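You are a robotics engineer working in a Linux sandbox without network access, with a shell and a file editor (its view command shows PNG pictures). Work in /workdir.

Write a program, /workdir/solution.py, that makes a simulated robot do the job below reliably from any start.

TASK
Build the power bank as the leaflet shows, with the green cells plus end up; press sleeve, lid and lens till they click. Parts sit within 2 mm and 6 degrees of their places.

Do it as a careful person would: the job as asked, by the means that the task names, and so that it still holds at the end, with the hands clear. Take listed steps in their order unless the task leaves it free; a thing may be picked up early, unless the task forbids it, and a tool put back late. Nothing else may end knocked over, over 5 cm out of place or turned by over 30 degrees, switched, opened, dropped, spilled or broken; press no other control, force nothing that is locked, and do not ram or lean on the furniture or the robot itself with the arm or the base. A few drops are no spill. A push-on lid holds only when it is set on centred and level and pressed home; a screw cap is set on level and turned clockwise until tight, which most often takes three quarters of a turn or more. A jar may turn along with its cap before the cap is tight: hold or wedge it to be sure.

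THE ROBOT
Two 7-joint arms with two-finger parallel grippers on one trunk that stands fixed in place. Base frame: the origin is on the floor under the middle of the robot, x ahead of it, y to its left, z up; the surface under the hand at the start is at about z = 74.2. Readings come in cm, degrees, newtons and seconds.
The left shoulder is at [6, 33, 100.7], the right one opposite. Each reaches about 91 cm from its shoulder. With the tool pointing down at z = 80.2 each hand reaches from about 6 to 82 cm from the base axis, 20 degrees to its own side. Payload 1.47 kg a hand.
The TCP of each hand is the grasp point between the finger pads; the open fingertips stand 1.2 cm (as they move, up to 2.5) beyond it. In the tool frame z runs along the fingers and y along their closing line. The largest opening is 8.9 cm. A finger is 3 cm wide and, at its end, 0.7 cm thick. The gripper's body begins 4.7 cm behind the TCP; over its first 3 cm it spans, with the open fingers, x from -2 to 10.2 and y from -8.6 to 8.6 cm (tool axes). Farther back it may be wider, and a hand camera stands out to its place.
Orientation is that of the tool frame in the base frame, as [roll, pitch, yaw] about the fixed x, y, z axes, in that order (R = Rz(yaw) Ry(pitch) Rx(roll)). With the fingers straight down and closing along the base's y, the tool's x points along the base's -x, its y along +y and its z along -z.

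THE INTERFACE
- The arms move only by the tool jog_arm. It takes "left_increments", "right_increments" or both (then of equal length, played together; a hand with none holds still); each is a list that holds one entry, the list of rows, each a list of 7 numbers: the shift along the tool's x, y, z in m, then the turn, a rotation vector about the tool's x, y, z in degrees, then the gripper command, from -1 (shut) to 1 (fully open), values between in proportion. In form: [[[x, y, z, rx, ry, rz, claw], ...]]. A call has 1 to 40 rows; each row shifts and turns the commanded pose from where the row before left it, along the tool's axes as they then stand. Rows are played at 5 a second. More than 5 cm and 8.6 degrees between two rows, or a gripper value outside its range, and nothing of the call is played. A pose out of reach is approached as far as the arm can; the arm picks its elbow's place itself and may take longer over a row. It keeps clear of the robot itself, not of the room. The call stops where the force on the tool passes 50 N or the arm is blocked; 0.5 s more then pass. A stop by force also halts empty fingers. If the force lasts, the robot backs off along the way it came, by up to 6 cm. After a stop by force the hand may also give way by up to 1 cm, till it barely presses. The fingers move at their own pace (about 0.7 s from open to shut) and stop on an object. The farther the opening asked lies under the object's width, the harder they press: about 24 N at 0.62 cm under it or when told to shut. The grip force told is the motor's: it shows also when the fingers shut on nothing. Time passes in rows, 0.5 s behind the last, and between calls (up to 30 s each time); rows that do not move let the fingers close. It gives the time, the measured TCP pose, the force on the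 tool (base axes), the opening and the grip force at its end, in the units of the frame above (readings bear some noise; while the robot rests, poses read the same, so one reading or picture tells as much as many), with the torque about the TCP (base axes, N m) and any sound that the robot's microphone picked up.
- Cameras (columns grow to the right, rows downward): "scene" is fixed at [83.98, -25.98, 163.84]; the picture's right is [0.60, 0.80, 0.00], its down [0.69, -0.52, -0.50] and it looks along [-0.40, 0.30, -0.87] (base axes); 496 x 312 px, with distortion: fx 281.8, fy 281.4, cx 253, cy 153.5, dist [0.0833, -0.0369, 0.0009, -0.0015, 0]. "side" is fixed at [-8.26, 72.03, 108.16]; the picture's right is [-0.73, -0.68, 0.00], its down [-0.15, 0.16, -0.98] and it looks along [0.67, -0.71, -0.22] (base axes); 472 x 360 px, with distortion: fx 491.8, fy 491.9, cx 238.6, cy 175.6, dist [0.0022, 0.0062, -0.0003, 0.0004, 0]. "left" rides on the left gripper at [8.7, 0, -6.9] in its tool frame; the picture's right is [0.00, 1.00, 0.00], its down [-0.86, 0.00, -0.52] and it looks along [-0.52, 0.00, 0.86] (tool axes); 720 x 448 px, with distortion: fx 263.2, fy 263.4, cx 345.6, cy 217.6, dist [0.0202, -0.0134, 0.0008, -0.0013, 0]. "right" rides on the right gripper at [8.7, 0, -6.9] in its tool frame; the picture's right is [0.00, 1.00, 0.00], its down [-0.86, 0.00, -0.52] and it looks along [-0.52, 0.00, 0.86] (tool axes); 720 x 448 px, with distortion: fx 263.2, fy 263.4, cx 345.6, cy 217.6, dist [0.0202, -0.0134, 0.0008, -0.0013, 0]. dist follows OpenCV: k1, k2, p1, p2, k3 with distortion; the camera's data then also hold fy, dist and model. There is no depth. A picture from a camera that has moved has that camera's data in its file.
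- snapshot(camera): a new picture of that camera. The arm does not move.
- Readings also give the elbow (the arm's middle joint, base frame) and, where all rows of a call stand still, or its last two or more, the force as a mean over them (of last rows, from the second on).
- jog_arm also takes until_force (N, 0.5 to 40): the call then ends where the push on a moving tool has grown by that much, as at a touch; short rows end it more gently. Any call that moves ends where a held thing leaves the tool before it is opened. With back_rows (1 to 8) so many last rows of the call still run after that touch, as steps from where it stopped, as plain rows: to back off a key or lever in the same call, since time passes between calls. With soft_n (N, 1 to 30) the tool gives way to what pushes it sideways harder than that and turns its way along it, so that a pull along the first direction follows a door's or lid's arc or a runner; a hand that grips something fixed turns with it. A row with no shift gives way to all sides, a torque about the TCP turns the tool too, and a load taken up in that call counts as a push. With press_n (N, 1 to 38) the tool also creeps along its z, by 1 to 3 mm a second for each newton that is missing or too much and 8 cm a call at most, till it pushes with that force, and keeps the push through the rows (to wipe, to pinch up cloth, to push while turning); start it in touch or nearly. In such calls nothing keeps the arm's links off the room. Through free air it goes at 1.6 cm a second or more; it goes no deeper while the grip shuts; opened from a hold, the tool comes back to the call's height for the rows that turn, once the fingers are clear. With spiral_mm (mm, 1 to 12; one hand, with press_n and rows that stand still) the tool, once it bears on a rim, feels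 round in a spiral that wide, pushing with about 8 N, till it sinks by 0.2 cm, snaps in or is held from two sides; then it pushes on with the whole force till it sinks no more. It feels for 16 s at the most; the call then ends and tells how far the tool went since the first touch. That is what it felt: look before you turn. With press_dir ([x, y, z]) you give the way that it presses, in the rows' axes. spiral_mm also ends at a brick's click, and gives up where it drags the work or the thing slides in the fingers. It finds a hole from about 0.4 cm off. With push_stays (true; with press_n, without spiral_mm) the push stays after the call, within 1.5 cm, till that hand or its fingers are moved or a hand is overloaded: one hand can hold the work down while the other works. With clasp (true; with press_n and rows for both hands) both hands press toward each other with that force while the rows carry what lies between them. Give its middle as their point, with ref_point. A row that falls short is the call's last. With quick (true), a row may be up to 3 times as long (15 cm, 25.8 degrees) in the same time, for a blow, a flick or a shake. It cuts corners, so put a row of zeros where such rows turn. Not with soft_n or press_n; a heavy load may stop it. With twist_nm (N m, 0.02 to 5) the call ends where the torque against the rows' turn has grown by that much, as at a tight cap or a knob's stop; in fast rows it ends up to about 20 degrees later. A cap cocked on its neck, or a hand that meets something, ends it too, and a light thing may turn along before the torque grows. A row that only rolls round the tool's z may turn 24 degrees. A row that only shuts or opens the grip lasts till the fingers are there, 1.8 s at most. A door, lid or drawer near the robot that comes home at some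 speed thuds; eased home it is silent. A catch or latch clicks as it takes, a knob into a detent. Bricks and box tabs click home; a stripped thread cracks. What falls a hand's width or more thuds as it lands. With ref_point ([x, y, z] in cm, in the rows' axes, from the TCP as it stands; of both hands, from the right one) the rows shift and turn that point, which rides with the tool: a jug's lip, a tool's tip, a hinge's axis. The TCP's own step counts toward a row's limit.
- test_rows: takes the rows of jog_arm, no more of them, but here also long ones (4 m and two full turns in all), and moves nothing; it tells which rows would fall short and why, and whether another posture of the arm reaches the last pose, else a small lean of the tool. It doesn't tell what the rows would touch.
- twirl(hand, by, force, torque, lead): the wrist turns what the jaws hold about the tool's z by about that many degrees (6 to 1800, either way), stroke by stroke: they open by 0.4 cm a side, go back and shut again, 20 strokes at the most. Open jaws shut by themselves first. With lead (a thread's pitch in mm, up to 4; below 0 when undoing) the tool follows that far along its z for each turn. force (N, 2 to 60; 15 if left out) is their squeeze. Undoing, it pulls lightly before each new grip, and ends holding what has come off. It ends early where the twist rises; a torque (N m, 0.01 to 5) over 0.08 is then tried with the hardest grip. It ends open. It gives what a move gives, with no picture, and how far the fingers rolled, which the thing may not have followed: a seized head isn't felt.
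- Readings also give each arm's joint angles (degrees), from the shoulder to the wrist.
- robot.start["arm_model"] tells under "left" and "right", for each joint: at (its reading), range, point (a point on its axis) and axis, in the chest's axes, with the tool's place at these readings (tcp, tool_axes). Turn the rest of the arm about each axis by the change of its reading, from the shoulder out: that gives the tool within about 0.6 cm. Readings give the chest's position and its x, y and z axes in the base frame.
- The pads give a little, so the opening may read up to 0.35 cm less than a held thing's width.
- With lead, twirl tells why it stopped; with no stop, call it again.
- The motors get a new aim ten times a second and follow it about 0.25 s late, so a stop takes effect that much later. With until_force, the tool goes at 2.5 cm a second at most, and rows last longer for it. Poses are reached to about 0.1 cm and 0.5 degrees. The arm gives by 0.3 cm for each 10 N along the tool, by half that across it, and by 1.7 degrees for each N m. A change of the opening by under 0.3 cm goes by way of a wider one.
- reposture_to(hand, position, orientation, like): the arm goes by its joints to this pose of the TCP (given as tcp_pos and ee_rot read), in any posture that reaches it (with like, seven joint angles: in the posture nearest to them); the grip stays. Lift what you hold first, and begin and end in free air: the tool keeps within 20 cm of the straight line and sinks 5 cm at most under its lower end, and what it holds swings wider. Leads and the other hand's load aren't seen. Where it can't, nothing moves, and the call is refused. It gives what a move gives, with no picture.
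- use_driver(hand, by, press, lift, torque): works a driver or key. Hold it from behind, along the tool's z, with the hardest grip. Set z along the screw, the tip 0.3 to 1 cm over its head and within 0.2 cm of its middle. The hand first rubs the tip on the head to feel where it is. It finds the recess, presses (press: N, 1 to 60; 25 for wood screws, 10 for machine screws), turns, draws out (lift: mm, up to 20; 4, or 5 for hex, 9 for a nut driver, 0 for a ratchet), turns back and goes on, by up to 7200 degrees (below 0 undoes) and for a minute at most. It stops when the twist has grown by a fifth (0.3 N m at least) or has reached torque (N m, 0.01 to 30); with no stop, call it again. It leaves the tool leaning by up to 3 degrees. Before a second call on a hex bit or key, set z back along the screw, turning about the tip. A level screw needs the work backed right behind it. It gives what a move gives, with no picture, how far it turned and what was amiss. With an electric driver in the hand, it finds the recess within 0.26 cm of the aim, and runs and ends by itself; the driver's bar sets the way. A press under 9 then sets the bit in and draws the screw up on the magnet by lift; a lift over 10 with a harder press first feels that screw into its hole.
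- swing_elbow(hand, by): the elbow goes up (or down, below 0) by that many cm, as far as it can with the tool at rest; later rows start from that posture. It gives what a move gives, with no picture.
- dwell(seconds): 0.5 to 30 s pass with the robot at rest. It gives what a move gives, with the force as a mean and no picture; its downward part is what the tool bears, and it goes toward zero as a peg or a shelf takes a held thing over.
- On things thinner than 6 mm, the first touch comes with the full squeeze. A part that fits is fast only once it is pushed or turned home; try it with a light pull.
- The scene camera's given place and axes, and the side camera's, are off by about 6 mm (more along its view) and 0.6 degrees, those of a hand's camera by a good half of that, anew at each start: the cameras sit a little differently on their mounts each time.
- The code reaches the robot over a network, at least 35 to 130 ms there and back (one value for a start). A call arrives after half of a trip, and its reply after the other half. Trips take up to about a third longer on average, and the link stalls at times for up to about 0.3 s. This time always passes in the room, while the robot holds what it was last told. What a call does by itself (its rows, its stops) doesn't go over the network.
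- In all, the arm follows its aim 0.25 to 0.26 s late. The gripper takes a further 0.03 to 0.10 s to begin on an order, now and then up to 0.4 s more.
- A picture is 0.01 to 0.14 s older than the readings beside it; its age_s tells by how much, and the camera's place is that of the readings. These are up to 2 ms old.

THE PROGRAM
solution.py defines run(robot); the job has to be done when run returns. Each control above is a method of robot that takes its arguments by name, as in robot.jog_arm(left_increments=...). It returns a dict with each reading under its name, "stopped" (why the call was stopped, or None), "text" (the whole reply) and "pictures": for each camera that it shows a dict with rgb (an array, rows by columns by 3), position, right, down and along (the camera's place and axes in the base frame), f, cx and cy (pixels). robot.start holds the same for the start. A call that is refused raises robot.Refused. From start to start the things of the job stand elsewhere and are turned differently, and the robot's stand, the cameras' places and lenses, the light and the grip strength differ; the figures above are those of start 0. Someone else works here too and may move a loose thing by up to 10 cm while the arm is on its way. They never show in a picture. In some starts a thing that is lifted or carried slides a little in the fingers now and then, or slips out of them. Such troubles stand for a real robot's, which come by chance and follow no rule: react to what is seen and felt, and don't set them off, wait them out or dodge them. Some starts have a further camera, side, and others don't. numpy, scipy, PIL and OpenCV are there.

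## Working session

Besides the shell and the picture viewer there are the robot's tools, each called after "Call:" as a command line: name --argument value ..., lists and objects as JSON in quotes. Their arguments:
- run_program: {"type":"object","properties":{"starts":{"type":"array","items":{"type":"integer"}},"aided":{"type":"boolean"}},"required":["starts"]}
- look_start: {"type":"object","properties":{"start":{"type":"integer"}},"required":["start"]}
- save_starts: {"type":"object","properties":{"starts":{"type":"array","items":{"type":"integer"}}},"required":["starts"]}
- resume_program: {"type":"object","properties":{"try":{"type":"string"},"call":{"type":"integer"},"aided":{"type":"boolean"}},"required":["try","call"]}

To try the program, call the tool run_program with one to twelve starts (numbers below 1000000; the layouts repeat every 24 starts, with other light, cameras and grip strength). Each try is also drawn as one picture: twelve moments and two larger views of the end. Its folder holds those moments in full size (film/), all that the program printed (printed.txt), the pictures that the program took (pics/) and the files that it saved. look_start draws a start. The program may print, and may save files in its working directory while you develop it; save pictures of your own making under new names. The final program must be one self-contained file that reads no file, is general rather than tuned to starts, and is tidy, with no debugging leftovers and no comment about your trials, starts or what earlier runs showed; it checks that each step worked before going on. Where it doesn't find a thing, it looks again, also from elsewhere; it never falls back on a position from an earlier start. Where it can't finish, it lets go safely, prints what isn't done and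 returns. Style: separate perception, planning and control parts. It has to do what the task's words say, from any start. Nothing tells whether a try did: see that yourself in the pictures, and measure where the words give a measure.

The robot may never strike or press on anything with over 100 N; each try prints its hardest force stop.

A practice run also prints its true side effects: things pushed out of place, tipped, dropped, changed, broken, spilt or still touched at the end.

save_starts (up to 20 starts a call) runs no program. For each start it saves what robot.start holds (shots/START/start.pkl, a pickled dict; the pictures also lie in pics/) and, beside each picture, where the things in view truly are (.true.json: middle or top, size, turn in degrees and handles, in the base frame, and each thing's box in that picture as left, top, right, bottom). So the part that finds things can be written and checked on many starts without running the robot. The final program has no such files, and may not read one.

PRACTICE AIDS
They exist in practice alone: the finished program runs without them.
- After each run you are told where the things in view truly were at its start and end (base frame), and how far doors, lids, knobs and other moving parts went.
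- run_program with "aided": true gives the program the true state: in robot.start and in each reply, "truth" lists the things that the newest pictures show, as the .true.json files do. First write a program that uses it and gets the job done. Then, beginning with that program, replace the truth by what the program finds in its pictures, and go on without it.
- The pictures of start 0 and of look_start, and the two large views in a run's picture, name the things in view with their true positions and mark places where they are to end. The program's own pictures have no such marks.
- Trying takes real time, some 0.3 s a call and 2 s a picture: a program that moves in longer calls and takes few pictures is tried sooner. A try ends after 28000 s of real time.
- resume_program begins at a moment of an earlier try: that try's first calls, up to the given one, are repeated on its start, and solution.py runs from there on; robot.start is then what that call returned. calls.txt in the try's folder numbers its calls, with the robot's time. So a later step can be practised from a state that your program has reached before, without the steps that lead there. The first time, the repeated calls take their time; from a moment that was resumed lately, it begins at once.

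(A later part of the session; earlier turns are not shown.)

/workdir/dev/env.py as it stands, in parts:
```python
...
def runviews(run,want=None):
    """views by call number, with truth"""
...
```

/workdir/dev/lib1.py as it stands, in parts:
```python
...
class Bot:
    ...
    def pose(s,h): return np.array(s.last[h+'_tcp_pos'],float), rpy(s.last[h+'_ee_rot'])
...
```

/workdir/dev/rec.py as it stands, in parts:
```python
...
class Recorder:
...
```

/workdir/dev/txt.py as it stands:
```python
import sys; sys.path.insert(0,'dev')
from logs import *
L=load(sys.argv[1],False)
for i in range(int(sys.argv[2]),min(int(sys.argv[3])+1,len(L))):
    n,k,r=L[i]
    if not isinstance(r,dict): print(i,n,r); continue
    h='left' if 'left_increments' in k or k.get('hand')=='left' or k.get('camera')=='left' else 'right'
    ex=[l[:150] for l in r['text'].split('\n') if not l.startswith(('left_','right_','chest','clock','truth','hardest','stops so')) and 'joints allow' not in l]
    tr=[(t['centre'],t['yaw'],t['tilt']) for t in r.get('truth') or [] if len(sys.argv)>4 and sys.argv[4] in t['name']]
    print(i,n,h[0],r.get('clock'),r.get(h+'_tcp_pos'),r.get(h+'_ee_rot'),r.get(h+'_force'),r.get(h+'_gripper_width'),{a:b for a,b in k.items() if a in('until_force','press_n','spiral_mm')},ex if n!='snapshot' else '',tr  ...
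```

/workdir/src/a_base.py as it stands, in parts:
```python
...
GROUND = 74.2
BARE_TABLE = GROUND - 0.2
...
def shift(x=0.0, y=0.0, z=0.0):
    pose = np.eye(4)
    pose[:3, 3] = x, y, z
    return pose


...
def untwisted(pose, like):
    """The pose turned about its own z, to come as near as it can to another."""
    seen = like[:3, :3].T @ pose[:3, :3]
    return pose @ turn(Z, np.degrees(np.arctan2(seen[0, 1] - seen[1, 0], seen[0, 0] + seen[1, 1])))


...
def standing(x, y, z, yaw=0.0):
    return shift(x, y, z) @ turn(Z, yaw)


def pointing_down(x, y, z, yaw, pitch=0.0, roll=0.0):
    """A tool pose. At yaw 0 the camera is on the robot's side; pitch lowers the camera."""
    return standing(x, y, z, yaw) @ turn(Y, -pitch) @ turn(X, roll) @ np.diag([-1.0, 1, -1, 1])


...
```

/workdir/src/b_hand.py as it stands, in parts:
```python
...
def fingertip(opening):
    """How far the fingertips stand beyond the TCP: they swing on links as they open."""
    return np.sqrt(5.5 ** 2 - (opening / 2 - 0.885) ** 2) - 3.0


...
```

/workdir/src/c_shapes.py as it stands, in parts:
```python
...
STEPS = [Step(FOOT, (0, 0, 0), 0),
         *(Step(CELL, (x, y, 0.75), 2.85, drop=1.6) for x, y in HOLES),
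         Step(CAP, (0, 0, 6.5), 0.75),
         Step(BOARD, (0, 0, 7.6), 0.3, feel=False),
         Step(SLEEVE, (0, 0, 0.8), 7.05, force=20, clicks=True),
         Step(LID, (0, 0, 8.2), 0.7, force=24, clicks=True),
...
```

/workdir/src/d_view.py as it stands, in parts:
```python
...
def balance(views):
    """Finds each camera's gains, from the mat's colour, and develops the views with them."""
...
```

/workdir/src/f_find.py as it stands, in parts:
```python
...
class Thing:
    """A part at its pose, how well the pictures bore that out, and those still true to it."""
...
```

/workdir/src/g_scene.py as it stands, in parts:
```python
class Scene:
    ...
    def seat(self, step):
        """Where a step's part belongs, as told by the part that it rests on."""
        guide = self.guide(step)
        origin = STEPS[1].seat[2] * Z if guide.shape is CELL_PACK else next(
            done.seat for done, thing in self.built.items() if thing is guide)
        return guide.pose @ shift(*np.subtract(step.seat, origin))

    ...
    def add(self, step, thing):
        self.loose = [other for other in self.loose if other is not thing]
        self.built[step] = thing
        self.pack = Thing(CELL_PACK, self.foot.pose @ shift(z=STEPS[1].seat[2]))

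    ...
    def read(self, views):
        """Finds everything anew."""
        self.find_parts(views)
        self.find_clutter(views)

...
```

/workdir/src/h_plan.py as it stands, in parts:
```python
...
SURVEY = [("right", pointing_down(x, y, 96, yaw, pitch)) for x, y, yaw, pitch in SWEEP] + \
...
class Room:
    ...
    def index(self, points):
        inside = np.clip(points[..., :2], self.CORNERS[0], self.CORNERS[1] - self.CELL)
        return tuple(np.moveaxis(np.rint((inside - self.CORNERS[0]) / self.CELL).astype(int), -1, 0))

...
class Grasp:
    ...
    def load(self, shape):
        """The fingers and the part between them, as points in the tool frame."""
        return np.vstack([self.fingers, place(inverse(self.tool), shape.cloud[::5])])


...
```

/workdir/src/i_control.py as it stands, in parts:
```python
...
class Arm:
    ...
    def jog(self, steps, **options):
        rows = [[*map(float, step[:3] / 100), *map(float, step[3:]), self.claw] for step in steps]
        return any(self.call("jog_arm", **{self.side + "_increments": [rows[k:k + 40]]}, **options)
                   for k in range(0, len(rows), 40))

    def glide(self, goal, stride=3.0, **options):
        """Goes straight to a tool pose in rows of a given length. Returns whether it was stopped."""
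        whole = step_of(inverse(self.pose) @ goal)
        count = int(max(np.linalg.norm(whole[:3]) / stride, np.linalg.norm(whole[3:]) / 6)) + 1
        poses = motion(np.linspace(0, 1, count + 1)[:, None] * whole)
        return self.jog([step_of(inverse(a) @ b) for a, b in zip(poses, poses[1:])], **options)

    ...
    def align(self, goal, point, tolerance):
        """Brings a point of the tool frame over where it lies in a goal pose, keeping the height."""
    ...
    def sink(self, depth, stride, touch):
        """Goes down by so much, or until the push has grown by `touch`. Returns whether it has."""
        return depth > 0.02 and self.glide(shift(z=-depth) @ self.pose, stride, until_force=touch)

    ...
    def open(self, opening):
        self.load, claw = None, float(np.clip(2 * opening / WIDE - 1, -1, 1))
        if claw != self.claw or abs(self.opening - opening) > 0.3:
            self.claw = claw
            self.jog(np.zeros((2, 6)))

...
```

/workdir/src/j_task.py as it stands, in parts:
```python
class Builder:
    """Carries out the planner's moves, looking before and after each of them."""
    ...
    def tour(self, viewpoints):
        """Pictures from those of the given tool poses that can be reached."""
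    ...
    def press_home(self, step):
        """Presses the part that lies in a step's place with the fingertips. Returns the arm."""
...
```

```bash
cd /workdir; cat > dev/heard.py <<'E'
from env import *
for run in sorted(sum((glob.glob(a) for a in sys.argv[1:]),[])):
    try: L=load(run,False)
    except Exception as e: print(run,'no log'); continue
    out=[]
    for i,(n,k,r) in enumerate(L):
        if isinstance(r,dict):
            for l in r.get('text','').split('\n'):
                if 'heard' in l: out.append('%d:%s'%(i,l.replace('heard: ','')))
    print(run[5:],' '.join(out))
E
python dev/heard.py 'runs/018_*' 'runs/020_*' 'runs/021_*' 'runs/022_*'; cat > dev/t1.py <<'E'
from env import *
L=load('runs/022_start19',False)
for i in (460,461,462,463): print(i,L[i][2]['text'],'\n')
E
python dev/t1.py | grep -v "^right\|chest\|joint\|elbow" | cut -c1-250
```

```text
018_start1 260:snap 284:snap 308:snap
018_start2 129:thud
018_start3 339:snap 381:snap 407:snap
018_start4 237:thud 409:thud 545:snap 568:snap 590:snap
020_start10 96:thud 611:snap 639:snap 669:snap
020_start11 370:snap 399:snap 433:snap
020_start12 584:snap 614:snap 644:snap
020_start13 
020_start14 
020_start15 
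020_start16 90:thud 428:snap 460:snap 489:snap
020_start5 424:snap 451:snap 452:pop 479:snap
020_start6 432:snap 462:snap 492:snap
020_start7 
020_start8 
020_start9 357:snap 384:snap 410:snap
021_start13 438:snap 474:snap 509:snap
021_start14 985:snap 1020:snap 1130:snap 1131:pop
021_start15 704:snap 741:snap 774:snap
021_start17 488:snap
021_start18 549:snap 589:snap 628:snap
021_start2 705:snap 741:snap 776:snap
021_start7 389:snap 429:snap 462:snap
021_start8 834:snap 892:snap 926:snap
022_start14 431:snap 468:snap 499:snap
022_start17 481:snap 543:snap 576:snap
022_start19 386:snap 421:snap 462:snap 463:pop
022_start20 425:thud 719:snap 778:snap 813:snap
022_start21 420:snap 458:snap 494:snap
022_start22 403:thud 1043:snap 1081:snap 1115:snap
022_start23 176:thud 735:snap 775:snap 811:snap
022_start5 497:snap 532:snap 566:snap
460 clock: 689.0
left_tcp_pos: [56.05, -0.07, 85.9]
left_ee_rot: [180.0, 0.0, -175.2]
left_force: [-2.4, 2.8, 13.6]
left_moment: [0.08, 0.21, -0.04]
left_gripper_width: 2.37
left_grip_force: 27.7

461 clock: 698.2
left_tcp_pos: [56.13, -0.14, 85.95]
left_ee_rot: [179.6, 0.6, -175.0]
left_force: [-0.1, -0.5, 1.1]
left_mean force: [-1.23, 0.95, 8.88]
left_moment: [0.03, -0.01, -0.02]
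left_gripper_width: 2.37
left_grip_force: 28.1
the left tool went since the first touch: [0.08, -0.07, 0.06]
stopped in row 3 (left hand): it sank and bears again, or is held from two sides; the commanded pose is now the measured one 

462 clock: 701.3
left_tcp_pos: [56.23, -0.22, 85.93]
left_ee_rot: [179.7, 0.4, -175.0]
left_force: [-6.5, 2.3, 17.0]
left_moment: [0.15, 0.38, -0.01]
left_gripper_width: 2.37
left_grip_force: 27.6
heard: snap 

463 clock: 703.3
left_tcp_pos: [56.21, -0.19, 85.98]
left_ee_rot: [179.7, 0.4, -175.0]
left_force: [0.6, 0.5, 0.0]
left_mean force: [-0.16, -0.06, 0.25]
left_moment: [-0.02, 0.0, 0.02]
left_gripper_width: 3.73
left_grip_force: 0.1
heard: pop 
```

```bash
cd /workdir; cat > dev/t1.py <<'E'
from env import *
for run in sorted(glob.glob('runs/02[012]_*')+glob.glob('runs/018_*')):
    try: L=load(run,False)
    except: continue
    sn=[i for i,(n,k,r) in enumerate(L) if isinstance(r,dict) and 'heard: snap' in r.get('text','')]
    for kind,i in zip(('sleeve','lid','lens'),sn):
        if kind=='sleeve': continue
        n,k,r=L[i]; s='left' if 'left_increments' in k else 'right'
        r2=L[i+1][2]
        if kind=='lens' or 'pop' in r2['text']:
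          print(run[5:],kind,i,{a:b for a,b in k.items() if 'incr' not in a},'F',r[s+'_force'],'M',r[s+'_moment'],'w',r[s+'_gripper_width'],'stop' if r['stopped'] else '','| next d',np.subtract(r2[s+'_tcp_pos'],r[s+'_tcp_pos']),r2[s+'_gripper_width'],'POP' if 'pop' in r2['text'] else '')
E
python dev/t1.py; python dev/txt.py runs/021_start14 1126 1133 lens | cut -c1-330;  python dev/txt.py runs/020_start5 449 454 lid | cut -c1-330
```

```text
018_start1 lens 308 {'until_force': 3} F [-0.1, -1.0, -0.6] M [0.06, -0.02, 0.0] w 2.38 stop | next d [0.05 0.04 0.05] 3.78 
018_start3 lens 407 {'until_force': 3} F [-1.0, -1.0, -0.8] M [-0.07, 0.01, 0.03] w 2.37 stop | next d [-0.01  0.12  0.05] 3.72 
018_start4 lens 590 {'until_force': 3} F [0.6, -1.4, -0.2] M [-0.1, -0.01, 0.0] w 2.34 stop | next d [-0.01  0.02  0.03] 3.73 
020_start10 lens 669 {'until_force': 3} F [0.8, 0.0, 0.4] M [0.0, -0.04, 0.0] w 2.35 stop | next d [0.01 0.   0.  ] 3.72 
020_start11 lens 433 {'until_force': 3} F [-0.8, 0.1, 0.0] M [-0.03, 0.0, 0.03] w 1.64 stop | next d [ 0.44 -0.17  0.14] 0.53 
020_start12 lens 644 {'press_n': 12, 'spiral_mm': 3} F [-0.7, -0.2, 1.5] M [-0.04, -0.01, -0.04] w 2.32 stop | next d [0. 0. 0.] 3.7 
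020_start16 lens 489 {'until_force': 3} F [2.0, 0.3, -0.1] M [-0.01, -0.14, 0.0] w 2.35 stop | next d [-0.09 -0.02  0.12] 3.65 
020_start5 lid 451 {'until_force': 22} F [-6.6, -1.3, 20.2] M [-0.08, 0.22, -0.02] w 5.41  | next d [0.01 0.03 0.08] 6.84 POP
020_start5 lens 479 {'press_n': 12, 'spiral_mm': 3} F [-2.3, -0.7, 1.2] M [-0.05, 0.14, 0.02] w 2.36 stop | next d [ 0.14  0.08 -0.07] 3.72 
020_start6 lens 492 {'until_force': 3} F [1.6, 0.2, -0.4] M [-0.1, -0.07, -0.04] w 2.37 stop | next d [-0.04  0.06  0.02] 3.71 
020_start9 lens 410 {'until_force': 3} F [0.5, -0.1, -0.5] M [-0.11, -0.02, -0.01] w 2.34 stop | next d [-0.01  0.03  0.06] 3.72 
021_start13 lens 509 {'until_force': 3} F [0.4, -1.4, -0.7] M [-0.13, 0.03, -0.01] w 2.36 stop | next d [0.02 0.03 0.13] 3.65 
021_start14 lens 1130 {'press_n': 20, 'spiral_mm': 3} F [0.0, 0.5, 1.9] M [-0.01, -0.02, -0.02] w 2.4 stop | next d [ 0.05 -0.01 -0.05] 3.68 POP
021_start15 lens 774 {'until_force': 3} F [0.3, 0.3, 0.1] M [0.01, -0.02, 0.0] w 2.33 stop | next d [-0.02 -0.01  0.06] 3.75 
021_start18 lens 628 {'press_n': 20, 'spiral_mm': 3} F [0.8, 0.7, 0.5] M [0.06, -0.05, -0.02] w 2.38 stop | next d [ 0.05  0.03 -0.07] 3.68 
021_start2 lens 776 {'press_n': 20, 'spiral_mm': 3} F [-0.9, 0.2, 0.7] M [0.03, -0.01, 0.01] w 2.41 stop | next d [0.1  0.06 0.01] 3.64 
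021_start7 lens 462 {'until_force': 3} F [1.5, -1.5, -1.0] M [-0.09, -0.08, 0.01] w 2.32 stop | next d [-0.08  0.12 -0.02] 3.71 
021_start8 lens 926 {'until_force': 3} F [-0.3, 1.2, -0.1] M [0.05, 0.03, 0.0] w 2.29 stop | next d [-0.02 -0.1   0.03] 3.72 
022_start14 lens 499 {'until_force': 3} F [2.3, 0.3, -1.0] M [0.07, -0.14, -0.01] w 2.42 stop | next d [-0.05  0.01  0.08] 3.69 
022_start17 lens 576 {'until_force': 3} F [0.3, 0.4, 0.8] M [-0.06, 0.02, 0.0] w 2.42 stop | next d [-0.01  0.   -0.01] 3.76 
022_start19 lens 462 {'until_force': 20} F [-6.5, 2.3, 17.0] M [0.15, 0.38, -0.01] w 2.37  | next d [-0.02  0.03  0.05] 3.73 POP
022_start20 lens 813 {'until_force': 3} F [1.9, -0.6, 0.0] M [-0.08, -0.05, -0.01] w 2.31 stop | next d [-0.11 -0.03  0.11] 3.75 
022_start21 lens 494 {'until_force': 3} F [1.3, 0.8, -0.6] M [0.06, -0.02, 0.04] w 2.36 stop | next d [-0.07  0.02  0.04] 3.73 
022_start22 lens 1115 {'until_force': 3} F [-1.9, 1.4, -1.6] M [0.07, 0.02, -0.03] w 2.41 stop | next d [ 0.   -0.11  0.03] 3.78 
022_start23 lens 811 {'until_force': 3} F [-0.1, 0.3, -0.6] M [0.04, 0.06, 0.02] w 2.36 stop | next d [-0.12  0.02  0.04] 3.73 
022_start5 lens 566 {'until_force': 3} F [0.6, -0.6, 0.1] M [-0.01, 0.05, 0.0] w 2.29 stop | next d [-0.01 -0.01 -0.01] 3.72 
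1126 jog_arm r 1938.0 [44.95, -15.43, 86.73] [180.0, 0.1, 178.8] [0.2, -0.4, 0.6] 2.4 {} [] [([44.8, -15.4, 84.4], 174.0, 0)]
1127 jog_arm r 1939.9 [44.93, -15.6, 86.51] [180.0, 0.1, 178.9] [-0.1, -0.3, 0.2] 2.4 {'until_force': 3} ["stopped in row 6 (right hand): the force on the tool changed by as much as was asked; the commanded pose now lies on the row's line, as far along as t"] [([44.8, -15.6, 84.1], 174.0, 0)]
1128 dwell r 1940.9 [44.94, -15.59, 86.51] [180.0, 0.1, 178.9] [-0.1, 0.3, 0.6] 2.4 {} [] [([44.8, -15.6, 84.1], 174.0, 0)]
1129 snapshot r None None None None None {}  [([44.8, -15.6, 84.1], 174.0, 0)]
1130 jog_arm r 1950.8 [45.23, -15.48, 85.92] [-179.9, -0.5, 179.4] [0.0, 0.5, 1.9] 2.4 {'press_n': 20, 'spiral_mm': 3} ['the right tool went since the first touch: [0.24, 0.1, -0.06]', 'heard: snap', 'stopped in row 3 (right hand): it sank and bears again, or is held from two sides; the commanded pose is now the measured one'] [
1131 jog_arm r 1952.0 [45.28, -15.49, 85.87] [-179.9, -0.6, 179.4] [-0.5, -0.5, -0.2] 3.68 {} ['heard: pop'] [([45.1, -15.5, 83.6], 174.0, 0)]
1132 jog_arm r 1953.2 [45.33, -15.54, 89.86] [-180.0, -0.5, 179.4] [-0.3, -0.2, 0.1] 3.68 {} [] [([45.1, -15.5, 83.6], 174.0, 0)]
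1133 dwell r 1954.3 [45.34, -15.54, 89.82] [-179.9, -0.6, 179.4] [-0.6, -0.1, 0.6] 3.68 {} [] [([45.1, -15.5, 83.6], 174.0, 0)]
449 jog_arm r 766.4 [48.76, -1.03, 85.13] [-179.9, 0.0, 91.0] [0.4, 0.3, 0.6] 5.41 {'until_force': 3} ["stopped in row 11 (right hand): the force on the tool changed by as much as was asked; the commanded pose now lies on the row's line, as far along as "] [([48.8, -0.8, 83.0], -89.0, 0)]
450 jog_arm r 783.6 [48.89, -1.02, 85.1] [179.9, -0.5, 90.7] [-2.3, 2.2, 7.3] 5.41 {'press_n': 22, 'spiral_mm': 3} ['the right tool went since the first touch: [0.09, -0.03, 0.0]'] [([48.9, -0.8, 83.0], -89.0, 0)]
451 jog_arm r 786.5 [48.99, -1.03, 84.94] [179.5, -0.8, 91.9] [-6.6, -1.3, 20.2] 5.41 {'until_force': 22} ['heard: snap'] [([49.0, -0.8, 82.9], -88.0, 0)]
452 jog_arm r 788.7 [49.0, -1.0, 85.02] [179.5, -0.8, 91.9] [0.1, 0.4, -0.4] 6.84 {} ['heard: pop'] [([49.0, -0.8, 83.0], -88.0, 0)]
453 jog_arm r 790.0 [48.97, -1.33, 86.98] [-180.0, -0.3, 91.9] [0.4, -0.5, -0.2] 6.84 {} [] [([49.0, -0.8, 83.0], -88.0, 0)]
454 dwell r 791.0 [48.98, -1.32, 87.0] [-180.0, -0.3, 91.9] [0.3, 0.1, -0.7] 6.84 {} [] [([49.0, -0.8, 83.0], -88.0, 0)]
```

```bash
cd /workdir; cat build.sh; cat dev/rec.py; cat > dev/t1.py <<'E'
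from env import *
L=load('runs/022_start19',False)
print(L[463][2].keys()); print(L[466][2].keys()); print(L[466][2]['text']); print(L[463][2].get('heard'))
for t in L[464][2]['truth']: print({k:t[k] for k in t if k!='box'})
runviews('runs/022_start19',[466]); print(pickle.load(open('runs/022_start19/cal.pkl','rb')))
E
python dev/t1.py | cut -c1-400; sed -n 455,470p runs/022_start19/calls.txt | cut -c1-120; ls runs/022_start19
```

```text
#!/bin/bash
# ./build.sh        -> final solution.py ;  ./build.sh dev [extra.py] -> with recorder and trace
cd /workdir; cat src/[a-z]_*.py > solution.py
if [ "$1" = dev ]; then cat dev/rec.py dev/trace.py $2 >> solution.py; fi
python -c "import ast;ast.parse(open('solution.py').read())" && wc -l solution.py

import pickle as _pk
class Recorder:
    def __init__(s, robot):
        s._r=robot; s.Refused=robot.Refused; s.start=robot.start; s._f=open('log.pkl','wb'); s.n=0; s.truth=robot.start.get('truth'); s._put('start',{},robot.start)
    def _put(s,name,k,r):
        if isinstance(r,dict):
            r=dict(r); r['pictures']={c:{**p,'rgb':cv2.imencode('.png',p['rgb'],[cv2.IMWRITE_PNG_COMPRESSION,1])[1]} for c,p in r.get('pictures',{}).items()}
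        _pk.dump((name,k,r),s._f); s._f.flush()
    def __getattr__(s,name):
        def call(**k):
            s.n+=1
            try: r=getattr(s._r,name)(**k)
            except s.Refused as e:
                s._put(name,k,str(e)); raise
            if r.get('truth'): s.truth=r['truth']
            s._put(name,k,r); s.last=r; return r
        return call
dict_keys(['stopped', 'text', 'clock', 'left_tcp_pos', 'left_ee_rot', 'left_force', 'left_mean force', 'left_moment', 'left_gripper_width', 'left_grip_force', 'left_joint angles', 'left_elbow', 'right_tcp_pos', 'right_ee_rot', 'right_force', 'right_mean force', 'right_moment', 'right_gripper_width', 'right_grip_force', 'right_joint angles', 'right_elbow', "left joints allow a turn about the tool's
dict_keys(['stopped', 'text', 'taken', 'truth', 'pictures'])
taken
pop
{'name': 'power bank foot', 'centre': [55.3, -0.3, 76.0], 'size': [7.6, 5.4, 3.6], 'yaw': -86.0, 'tilt': 0, 'foot_top_z': [74.2, 77.8]}
{'name': 'green cell', 'centre': [54.4, -2.6, 78.2], 'size': [1.8, 1.8, 6.5], 'yaw': -5.0, 'tilt': 0, 'foot_top_z': [75.0, 81.5]}
{'name': 'green cell', 'centre': [56.5, -2.4, 78.2], 'size': [1.8, 1.8, 6.5], 'yaw': -37.0, 'tilt': 0, 'foot_top_z': [75.0, 81.5]}
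{'name': 'green cell', 'centre': [56.3, 2.1, 78.2], 'size': [1.8, 1.8, 6.5], 'yaw': -41.0, 'tilt': 0, 'foot_top_z': [75.0, 81.5]}
{'name': 'green cell', 'centre': [54.2, -0.4, 78.2], 'size': [1.8, 1.8, 6.5], 'yaw': 172.0, 'tilt': 0, 'foot_top_z': [75.0, 81.5]}
{'name': 'green cell', 'centre': [56.4, -0.2, 78.2], 'size': [1.8, 1.8, 6.5], 'yaw': 132.0, 'tilt': 0, 'foot_top_z': [75.0, 81.5]}
{'name': 'green cell', 'centre': [54.0, 1.8, 78.2], 'size': [1.8, 1.8, 6.5], 'yaw': 60.0, 'tilt': 0, 'foot_top_z': [75.0, 81.5]}
{'name': 'yellow contact cap', 'centre': [55.3, -0.3, 81.4], 'size': [7.0, 4.8, 1.4], 'yaw': -86.0, 'tilt': 0, 'foot_top_z': [80.7, 82.0]}
{'name': 'green charger board', 'centre': [55.3, -0.2, 82.4], 'size': [5.8, 3.8, 1.3], 'yaw': -86.0, 'tilt': 0, 'foot_top_z': [81.8, 83.1]}
{'name': 'blue sleeve', 'centre': [55.3, -0.3, 78.9], 'size': [7.6, 5.4, 7.7], 'yaw': -86.0, 'tilt': 0, 'foot_top_z': [75.0, 82.7]}
{'name': 'white top lid', 'centre': [55.3, -0.3, 82.9], 'size': [7.6, 5.4, 1.0], 'yaw': -86.0, 'tilt': 0, 'foot_top_z': [82.4, 83.4]}
{'name': 'orange torch lens', 'centre': [56.1, -0.2, 83.7], 'size': [2.4, 2.4, 1.5], 'yaw': 163.0, 'tilt': 0, 'foot_top_z': [82.9, 84.4]}
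{'name': 'rusty cell', 'centre': [54.6, 15.6, 77.9], 'size': [1.8, 1.8, 6.5], 'yaw': -90.0, 'tilt': 0, 'foot_top_z': [74.7, 81.2]}
{'name': 'cell rack', 'centre': [57.0, 18.0, 75.3], 'size': [19.0, 9.2, 2.3], 'yaw': -90.0, 'tilt': 0, 'foot_top_z': [74.2, 76.5]}
{'name': 'rusty cell', 'centre': [59.4, 20.4, 77.9], 'size': [1.8, 1.8, 6.5], 'yaw': -90.0, 'tilt': 0, 'foot_top_z': [74.7, 81.2]}
{'name': 'leaflet', 'centre': [88.7, -5.5, 87.3], 'size': [42.0, 19.3, 26.5], 'yaw': -85.0, 'tilt': 0, 'foot_top_z': [74.0, 100.5]}
({'left': array([0.91, 0.97, 0.89]), 'right': array([1.03, 1.04, 0.89])}, {'left': array([ 0.23,  0.34, -0.05, -0.27, -0.15,  0.29]), 'right': array([-0.16,  0.09, -0.18, -0.22, -0.38,  0.  ])})
455 681.2 s jog_arm
456 681.9 s jog_arm
457 684.5 s jog_arm
458 685.5 s dwell
459 685.6 s snapshot
460 689.0 s jog_arm
461 698.2 s jog_arm
462 701.3 s jog_arm
463 703.3 s jog_arm
464 704.6 s jog_arm
465 705.7 s dwell
466 705.8 s snapshot
467 706.8 s jog_arm
468 708.2 s jog_arm
469 711.1 s reposture_to
470 712.2 s dwell
cal.pkl
calls.txt
film
film.png
log.pkl
pics
printed.txt
solution.py
trace.txt
```

```bash
cd /workdir; cat > dev/x_press.py <<'E'

def from_truth(robot, upto):
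    b = Builder(robot)
    V = b.tour(SURVEY[1:4] + SURVEY[11:14])
    g = balance(V)
    for s in g: b.arms[s].gain = g[s]
    return b
def setup(robot, upto, cal):
    b = Builder(robot)
    g, m = _pk.load(open(cal, 'rb'))
    for s in g: b.arms[s].gain, b.arms[s].mount = g[s], m[s]
    tr = robot.truth
    foot = [t for t in tr if 'foot' in t['name']][0]
    P = standing(*foot['centre'][:2], GROUND, foot['yaw'])
    sc = b.scene
    sc.mat = np.array([[35., -33], [75, 35]]); sc.leaflet = standing(85, 0, BARE_TABLE, 0)
    for st in STEPS[:upto]:
        sc.add(st, Thing(st.shape, P @ shift(*st.seat)))
    return b, P
def run(robot):
    _R[0] = robot = Recorder(robot)
    tr = robot.truth
    lens = [t for t in tr if 'lens' in t['name']]
    n = 11 if lens and lens[0]['centre'][2] > 83 else 10
    b, P = setup(robot, n, '/workdir/runs/022_start19/cal.pkl')
    for k in range(2):
        try:
            b.press_home(STEPS[n])
        except Trouble as e: print(e)
        print([(t['name'], t['centre'], t['tilt']) for t in robot.truth if 'lens' in t['name'] or 'lid' in t['name'] or 'board' in t['name']])
E
./build.sh dev dev/x_press.py
```

```text
2292 solution.py
```

Call:
resume_program --try "022_start19" --call 466 --aided true

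```text
start 19: the program ran to its end; ended at 730 s after 12 calls; force stops 0; side effects: none; picture: runs/023_start19/film.png
truly, at the start (base frame, cm): power bank foot middle [59.2, 1.5, 76.0], turned -90.0 degrees; green cell middle [46.6, 27.6, 77.4], turned -149.0 degrees; green cell middle [38.7, 10.9, 77.4], turned 154.0 degrees; green cell middle [45.7, -2.2, 77.4], turned 170.0 degrees; green cell middle [65.8, 22.4, 77.4], turned 4.0 degrees; green cell middle [59.4, 15.6, 77.9], turned -90.0 degrees; green cell middle [71.4, -15.1, 77.4], turned -88.0 degrees; yellow contact cap middle [59.0, -24.2, 74.9], turned 27.0 degrees; green charger board middle [70.2, 2.8, 74.8], turned -74.0 degrees; blue sleeve middle [58.4, -12.0, 78.0], turned -144.0 degrees; white top lid middle [66.7, -35.2, 74.7], turned -82.0 degrees; orange torch lens middle [72.9, 15.7, 74.9], turned 177.0 degrees; rusty cell middle [54.6, 15.6, 77.9], turned -90.0 degrees; parts stand middle [48.5, -30.0, 74.8], turned -90.0 degrees; rusty cell middle [59.4, 20.4, 77.9], turned -90.0 degrees; cell rack middle [57.0, 18.0, 75.3], turned -90.0 degrees
truly, at the end (base frame, cm): power bank foot middle [55.4, -0.2, 76.0], turned -86.0 degrees; green cell middle [54.5, -2.5, 78.2], turned -5.0 degrees; green cell middle [56.6, -2.3, 78.2], turned -38.0 degrees; green cell middle [56.4, 2.2, 78.2], turned -41.0 degrees; green cell middle [54.3, -0.3, 78.2], turned 171.0 degrees; green cell middle [56.5, -0.1, 78.2], turned 132.0 degrees; green cell middle [54.2, 1.9, 78.2], turned 60.0 degrees; yellow contact cap middle [55.4, -0.1, 81.4], turned -86.0 degrees; green charger board middle [55.4, -0.1, 82.4], turned -86.0 degrees; blue sleeve middle [55.4, -0.2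, 78.9], turned -86.0 degrees; white top lid middle [55.4, -0.2, 82.9], turned -86.0 degrees; orange torch lens middle [56.2, -0.1, 83.6], turned 163.0 degrees; rusty cell middle [54.6, 15.6, 77.9], turned -90.0 degrees; cell rack middle [57.0, 18.0, 75.3], turned -90.0 degrees; rusty cell middle [59.4, 20.4, 77.9], turned -90.0 degrees; leaflet middle [88.7, -5.5, 87.3], turned -85.0 degrees
[('green charger board', [55.4, -0.2, 82.4], 0), ('white top lid', [55.4, -0.2, 82.9], 0), ('orange torch lens', [56.2, -0.1, 83.6], 0)]
[('green charger board', [55.4, -0.1, 82.4], 0), ('white top lid', [55.4, -0.2, 82.9], 0), ('orange torch lens', [56.2, -0.1, 83.6], 0)]
```

```bash
cd /workdir; cat runs/023_start19/trace.txt; python dev/txt.py runs/023_start19 1 12 lens | cut -c1-260
```

```text
#0 PRESS lens
#5   sink 1.45 went 1.45 lat [-0.1  -0.08] F [0.3 1.  0. ]  
#5   align miss [0.07 0.02] ang 0.14
#6   sink 1.90 went 0.61 lat [0.33 0.08] F [-3.3 -3.3 16.6]  click
#7 PRESS lens
#10   sink 1.41 went 1.36 lat [ 0.02 -0.04] F [-0.2  0.2 -0.3]  
#10   align miss [-0.01  0.03] ang 0.14
#11   sink 1.95 went 0.69 lat [0.14 0.1 ] F [-3.6 -3.  17.5]  
1 jog_arm r 707.6 [34.01, -33.05, 104.01] [-180.0, -0.1, 139.9] [0.1, 0.4, 0.3] 1.57 {} [] [([56.1, -0.2, 83.7], 163.0, 0)]
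2 jog_arm l 708.4 [56.22, -0.16, 88.82] [179.8, 0.8, -175.0] [0.3, 0.3, 0.0] 8.88 {} [] [([56.1, -0.2, 83.7], 163.0, 0)]
3 reposture_to l 710.3 [37.97, 39.98, 104.02] [-179.8, 0.4, -150.0] [0.5, -0.4, 0.3] 8.88 {} [] [([56.1, -0.2, 83.7], 163.0, 0)]
4 reposture_to r 712.4 [56.13, -0.18, 88.89] [-179.8, 0.0, -175.9] [0.3, 0.5, -0.2] 1.57 {} [] [([56.1, -0.2, 83.7], 163.0, 0)]
5 jog_arm r 713.8 [56.03, -0.26, 87.44] [-179.9, 0.1, -176.0] [0.3, 1.0, 0.0] 1.57 {'until_force': 3} [] [([56.1, -0.2, 83.7], 163.0, 0)]
6 jog_arm r 719.2 [56.36, -0.18, 86.83] [179.8, 0.5, -176.1] [-3.3, -3.3, 16.6] 1.62 {'until_force': 28} ['heard: snap'] [([56.4, -0.1, 83.6], 163.0, 1)]
7 jog_arm r 720.1 [56.24, -0.2, 87.56] [-179.9, 0.0, -176.0] [-0.1, 0.6, -1.1] 1.57 {} [] [([56.2, -0.1, 83.6], 163.0, 0)]
8 jog_arm r 720.9 [56.16, -0.29, 88.81] [-179.9, 0.0, -176.0] [-0.1, -0.4, -0.3] 1.57 {} [] [([56.2, -0.1, 83.6], 163.0, 0)]
9 reposture_to r 721.7 [56.09, -0.23, 88.85] [-179.9, 0.1, -176.0] [-0.5, 0.8, -0.1] 1.57 {} [] [([56.2, -0.1, 83.6], 163.0, 0)]
10 jog_arm r 723.1 [56.11, -0.27, 87.49] [-179.9, 0.1, -176.0] [-0.2, 0.2, -0.3] 1.57 {'until_force': 3} [] [([56.2, -0.1, 83.6], 163.0, 0)]
11 jog_arm r 728.6 [56.25, -0.17, 86.8] [179.6, 0.6, -176.0] [-3.6, -3.0, 17.5] 1.64 {'until_force': 28} [] [([56.3, -0.1, 83.6], 163.0, 1)]
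12 jog_arm r 729.6 [56.05, -0.26, 87.52] [-179.9, 0.0, -176.0] [0.5, -0.5, 0.1] 1.58 {} [] [([56.2, -0.1, 83.6], 163.0, 0)]
```

```bash
cd /workdir; python - <<'E'
s=open('dev/x_press.py').read()
s=s[:s.index('    for k in range(2):')]+'''    step = STEPS[n]; arm = b.arms['left']; opening = 2 * step.shape.half[1] - 0.8
    arm.open(opening)
    tool = untwisted(b.scene.seat(step) @ shift(z=step.shape.height) @ pointing_down(0, 0, fingertip(opening), 90), arm.pose)
    for opts, rows in (({'press_n': 25}, 8), ({'press_n': 25, 'soft_n': 2}, 8), ({'press_n': 30}, 3), ({'press_n': 25, 'push_stays': True}, 8)):
        arm.align(tool, np.zeros(3), 0.08)
        arm.sink(arm.pose[2, 3] - tool[2, 3] + 0.5, 0.15, 3)
        arm.jog(np.zeros((rows, 6)), **opts)
        print(opts, robot.last['text'].split('left_grip_force')[0][-230:].replace('\\n', ' '), robot.last.get('heard'), robot.last['stopped'])
        arm.glide(shift(z=1.0) @ arm.pose, 0.5)
'''
open('dev/x_press2.py','w').write(s)
E
./build.sh dev dev/x_press2.py
```

```text
2296 solution.py
```

Call:
resume_program --try "022_start19" --call 466 --aided true

```text
start 19: the program ran to its end; ended at 732 s after 20 calls; force stops 0; side effects: pb torch is still touched; picture: runs/024_start19/film.png
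truly, at the start (base frame, cm): power bank foot middle [59.2, 1.5, 76.0], turned -90.0 degrees; green cell middle [46.6, 27.6, 77.4], turned -149.0 degrees; green cell middle [38.7, 10.9, 77.4], turned 154.0 degrees; green cell middle [45.7, -2.2, 77.4], turned 170.0 degrees; green cell middle [65.8, 22.4, 77.4], turned 4.0 degrees; green cell middle [59.4, 15.6, 77.9], turned -90.0 degrees; green cell middle [71.4, -15.1, 77.4], turned -88.0 degrees; yellow contact cap middle [59.0, -24.2, 74.9], turned 27.0 degrees; green charger board middle [70.2, 2.8, 74.8], turned -74.0 degrees; blue sleeve middle [58.4, -12.0, 78.0], turned -144.0 degrees; white top lid middle [66.7, -35.2, 74.7], turned -82.0 degrees; orange torch lens middle [72.9, 15.7, 74.9], turned 177.0 degrees; rusty cell middle [54.6, 15.6, 77.9], turned -90.0 degrees; parts stand middle [48.5, -30.0, 74.8], turned -90.0 degrees; rusty cell middle [59.4, 20.4, 77.9], turned -90.0 degrees; cell rack middle [57.0, 18.0, 75.3], turned -90.0 degrees
truly, at the end (base frame, cm): power bank foot middle [55.5, -0.3, 76.0], turned -84.0 degrees; green charger board middle [55.6, -0.3, 82.4], turned -85.0 degrees; blue sleeve middle [55.5, -0.3, 78.8], turned -84.0 degrees; white top lid middle [55.5, -0.3, 82.9], turned -85.0 degrees; orange torch lens middle [56.3, -0.2, 83.5], turned 164.0 degrees; rusty cell middle [54.6, 15.6, 77.9], turned -90.0 degrees; cell rack middle [57.0, 18.0, 75.3], turned -90.0 degrees; rusty cell middle [59.4, 20.4, 77.9], turned -90.0 degrees; leaflet middle [88.7, -5.5, 87.3], turned -85.0 degrees; parts stand middle [48.5, -30.0, 74.8], turned -90.0 degrees; cross screwdriver middle [54.5, 35.0, 75.5], turned 0.0 degrees
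{'press_n': 25} clock: 713.2 left_tcp_pos: [56.26, -0.37, 86.78] left_ee_rot: [179.8, 1.1, -174.8] left_force: [-5.7, 4.6, 25.4] left_mean force: [-4.68, 3.59, 20.03] left_moment: [0.37, 0.19, 0.03] left_gripper_width: 1.72  None None
{'press_n': 25, 'soft_n': 2} clock: 719.1 left_tcp_pos: [56.12, -0.31, 86.75] left_ee_rot: [-179.7, 1.1, -174.9] left_force: [-1.7, -1.4, 21.6] left_mean force: [-2.79, 1.86, 19.71] left_moment: [-0.06, 0.08, 0.0] left_gripper_width: 1.7  None None
{'press_n': 30} clock: 724.2 left_tcp_pos: [56.35, -0.36, 86.82] left_ee_rot: [-179.9, 0.8, -174.9] left_force: [-5.9, 4.8, 23.6] left_mean force: [-3.68, 3.05, 15.43] left_moment: [0.38, 0.2, 0.01] left_gripper_width: 1.73  None None
{'press_n': 25, 'push_stays': True} 730.8 left_tcp_pos: [56.37, -0.38, 86.8] left_ee_rot: [-179.8, 0.9, -175.0] left_force: [-5.2, 4.0, 25.2] left_mean force: [-5.11, 4.05, 20.82] left_still pressing with: 25 left_moment: [0.39, 0.21, 0.04] left_gripper_width: 1.72  None None
```

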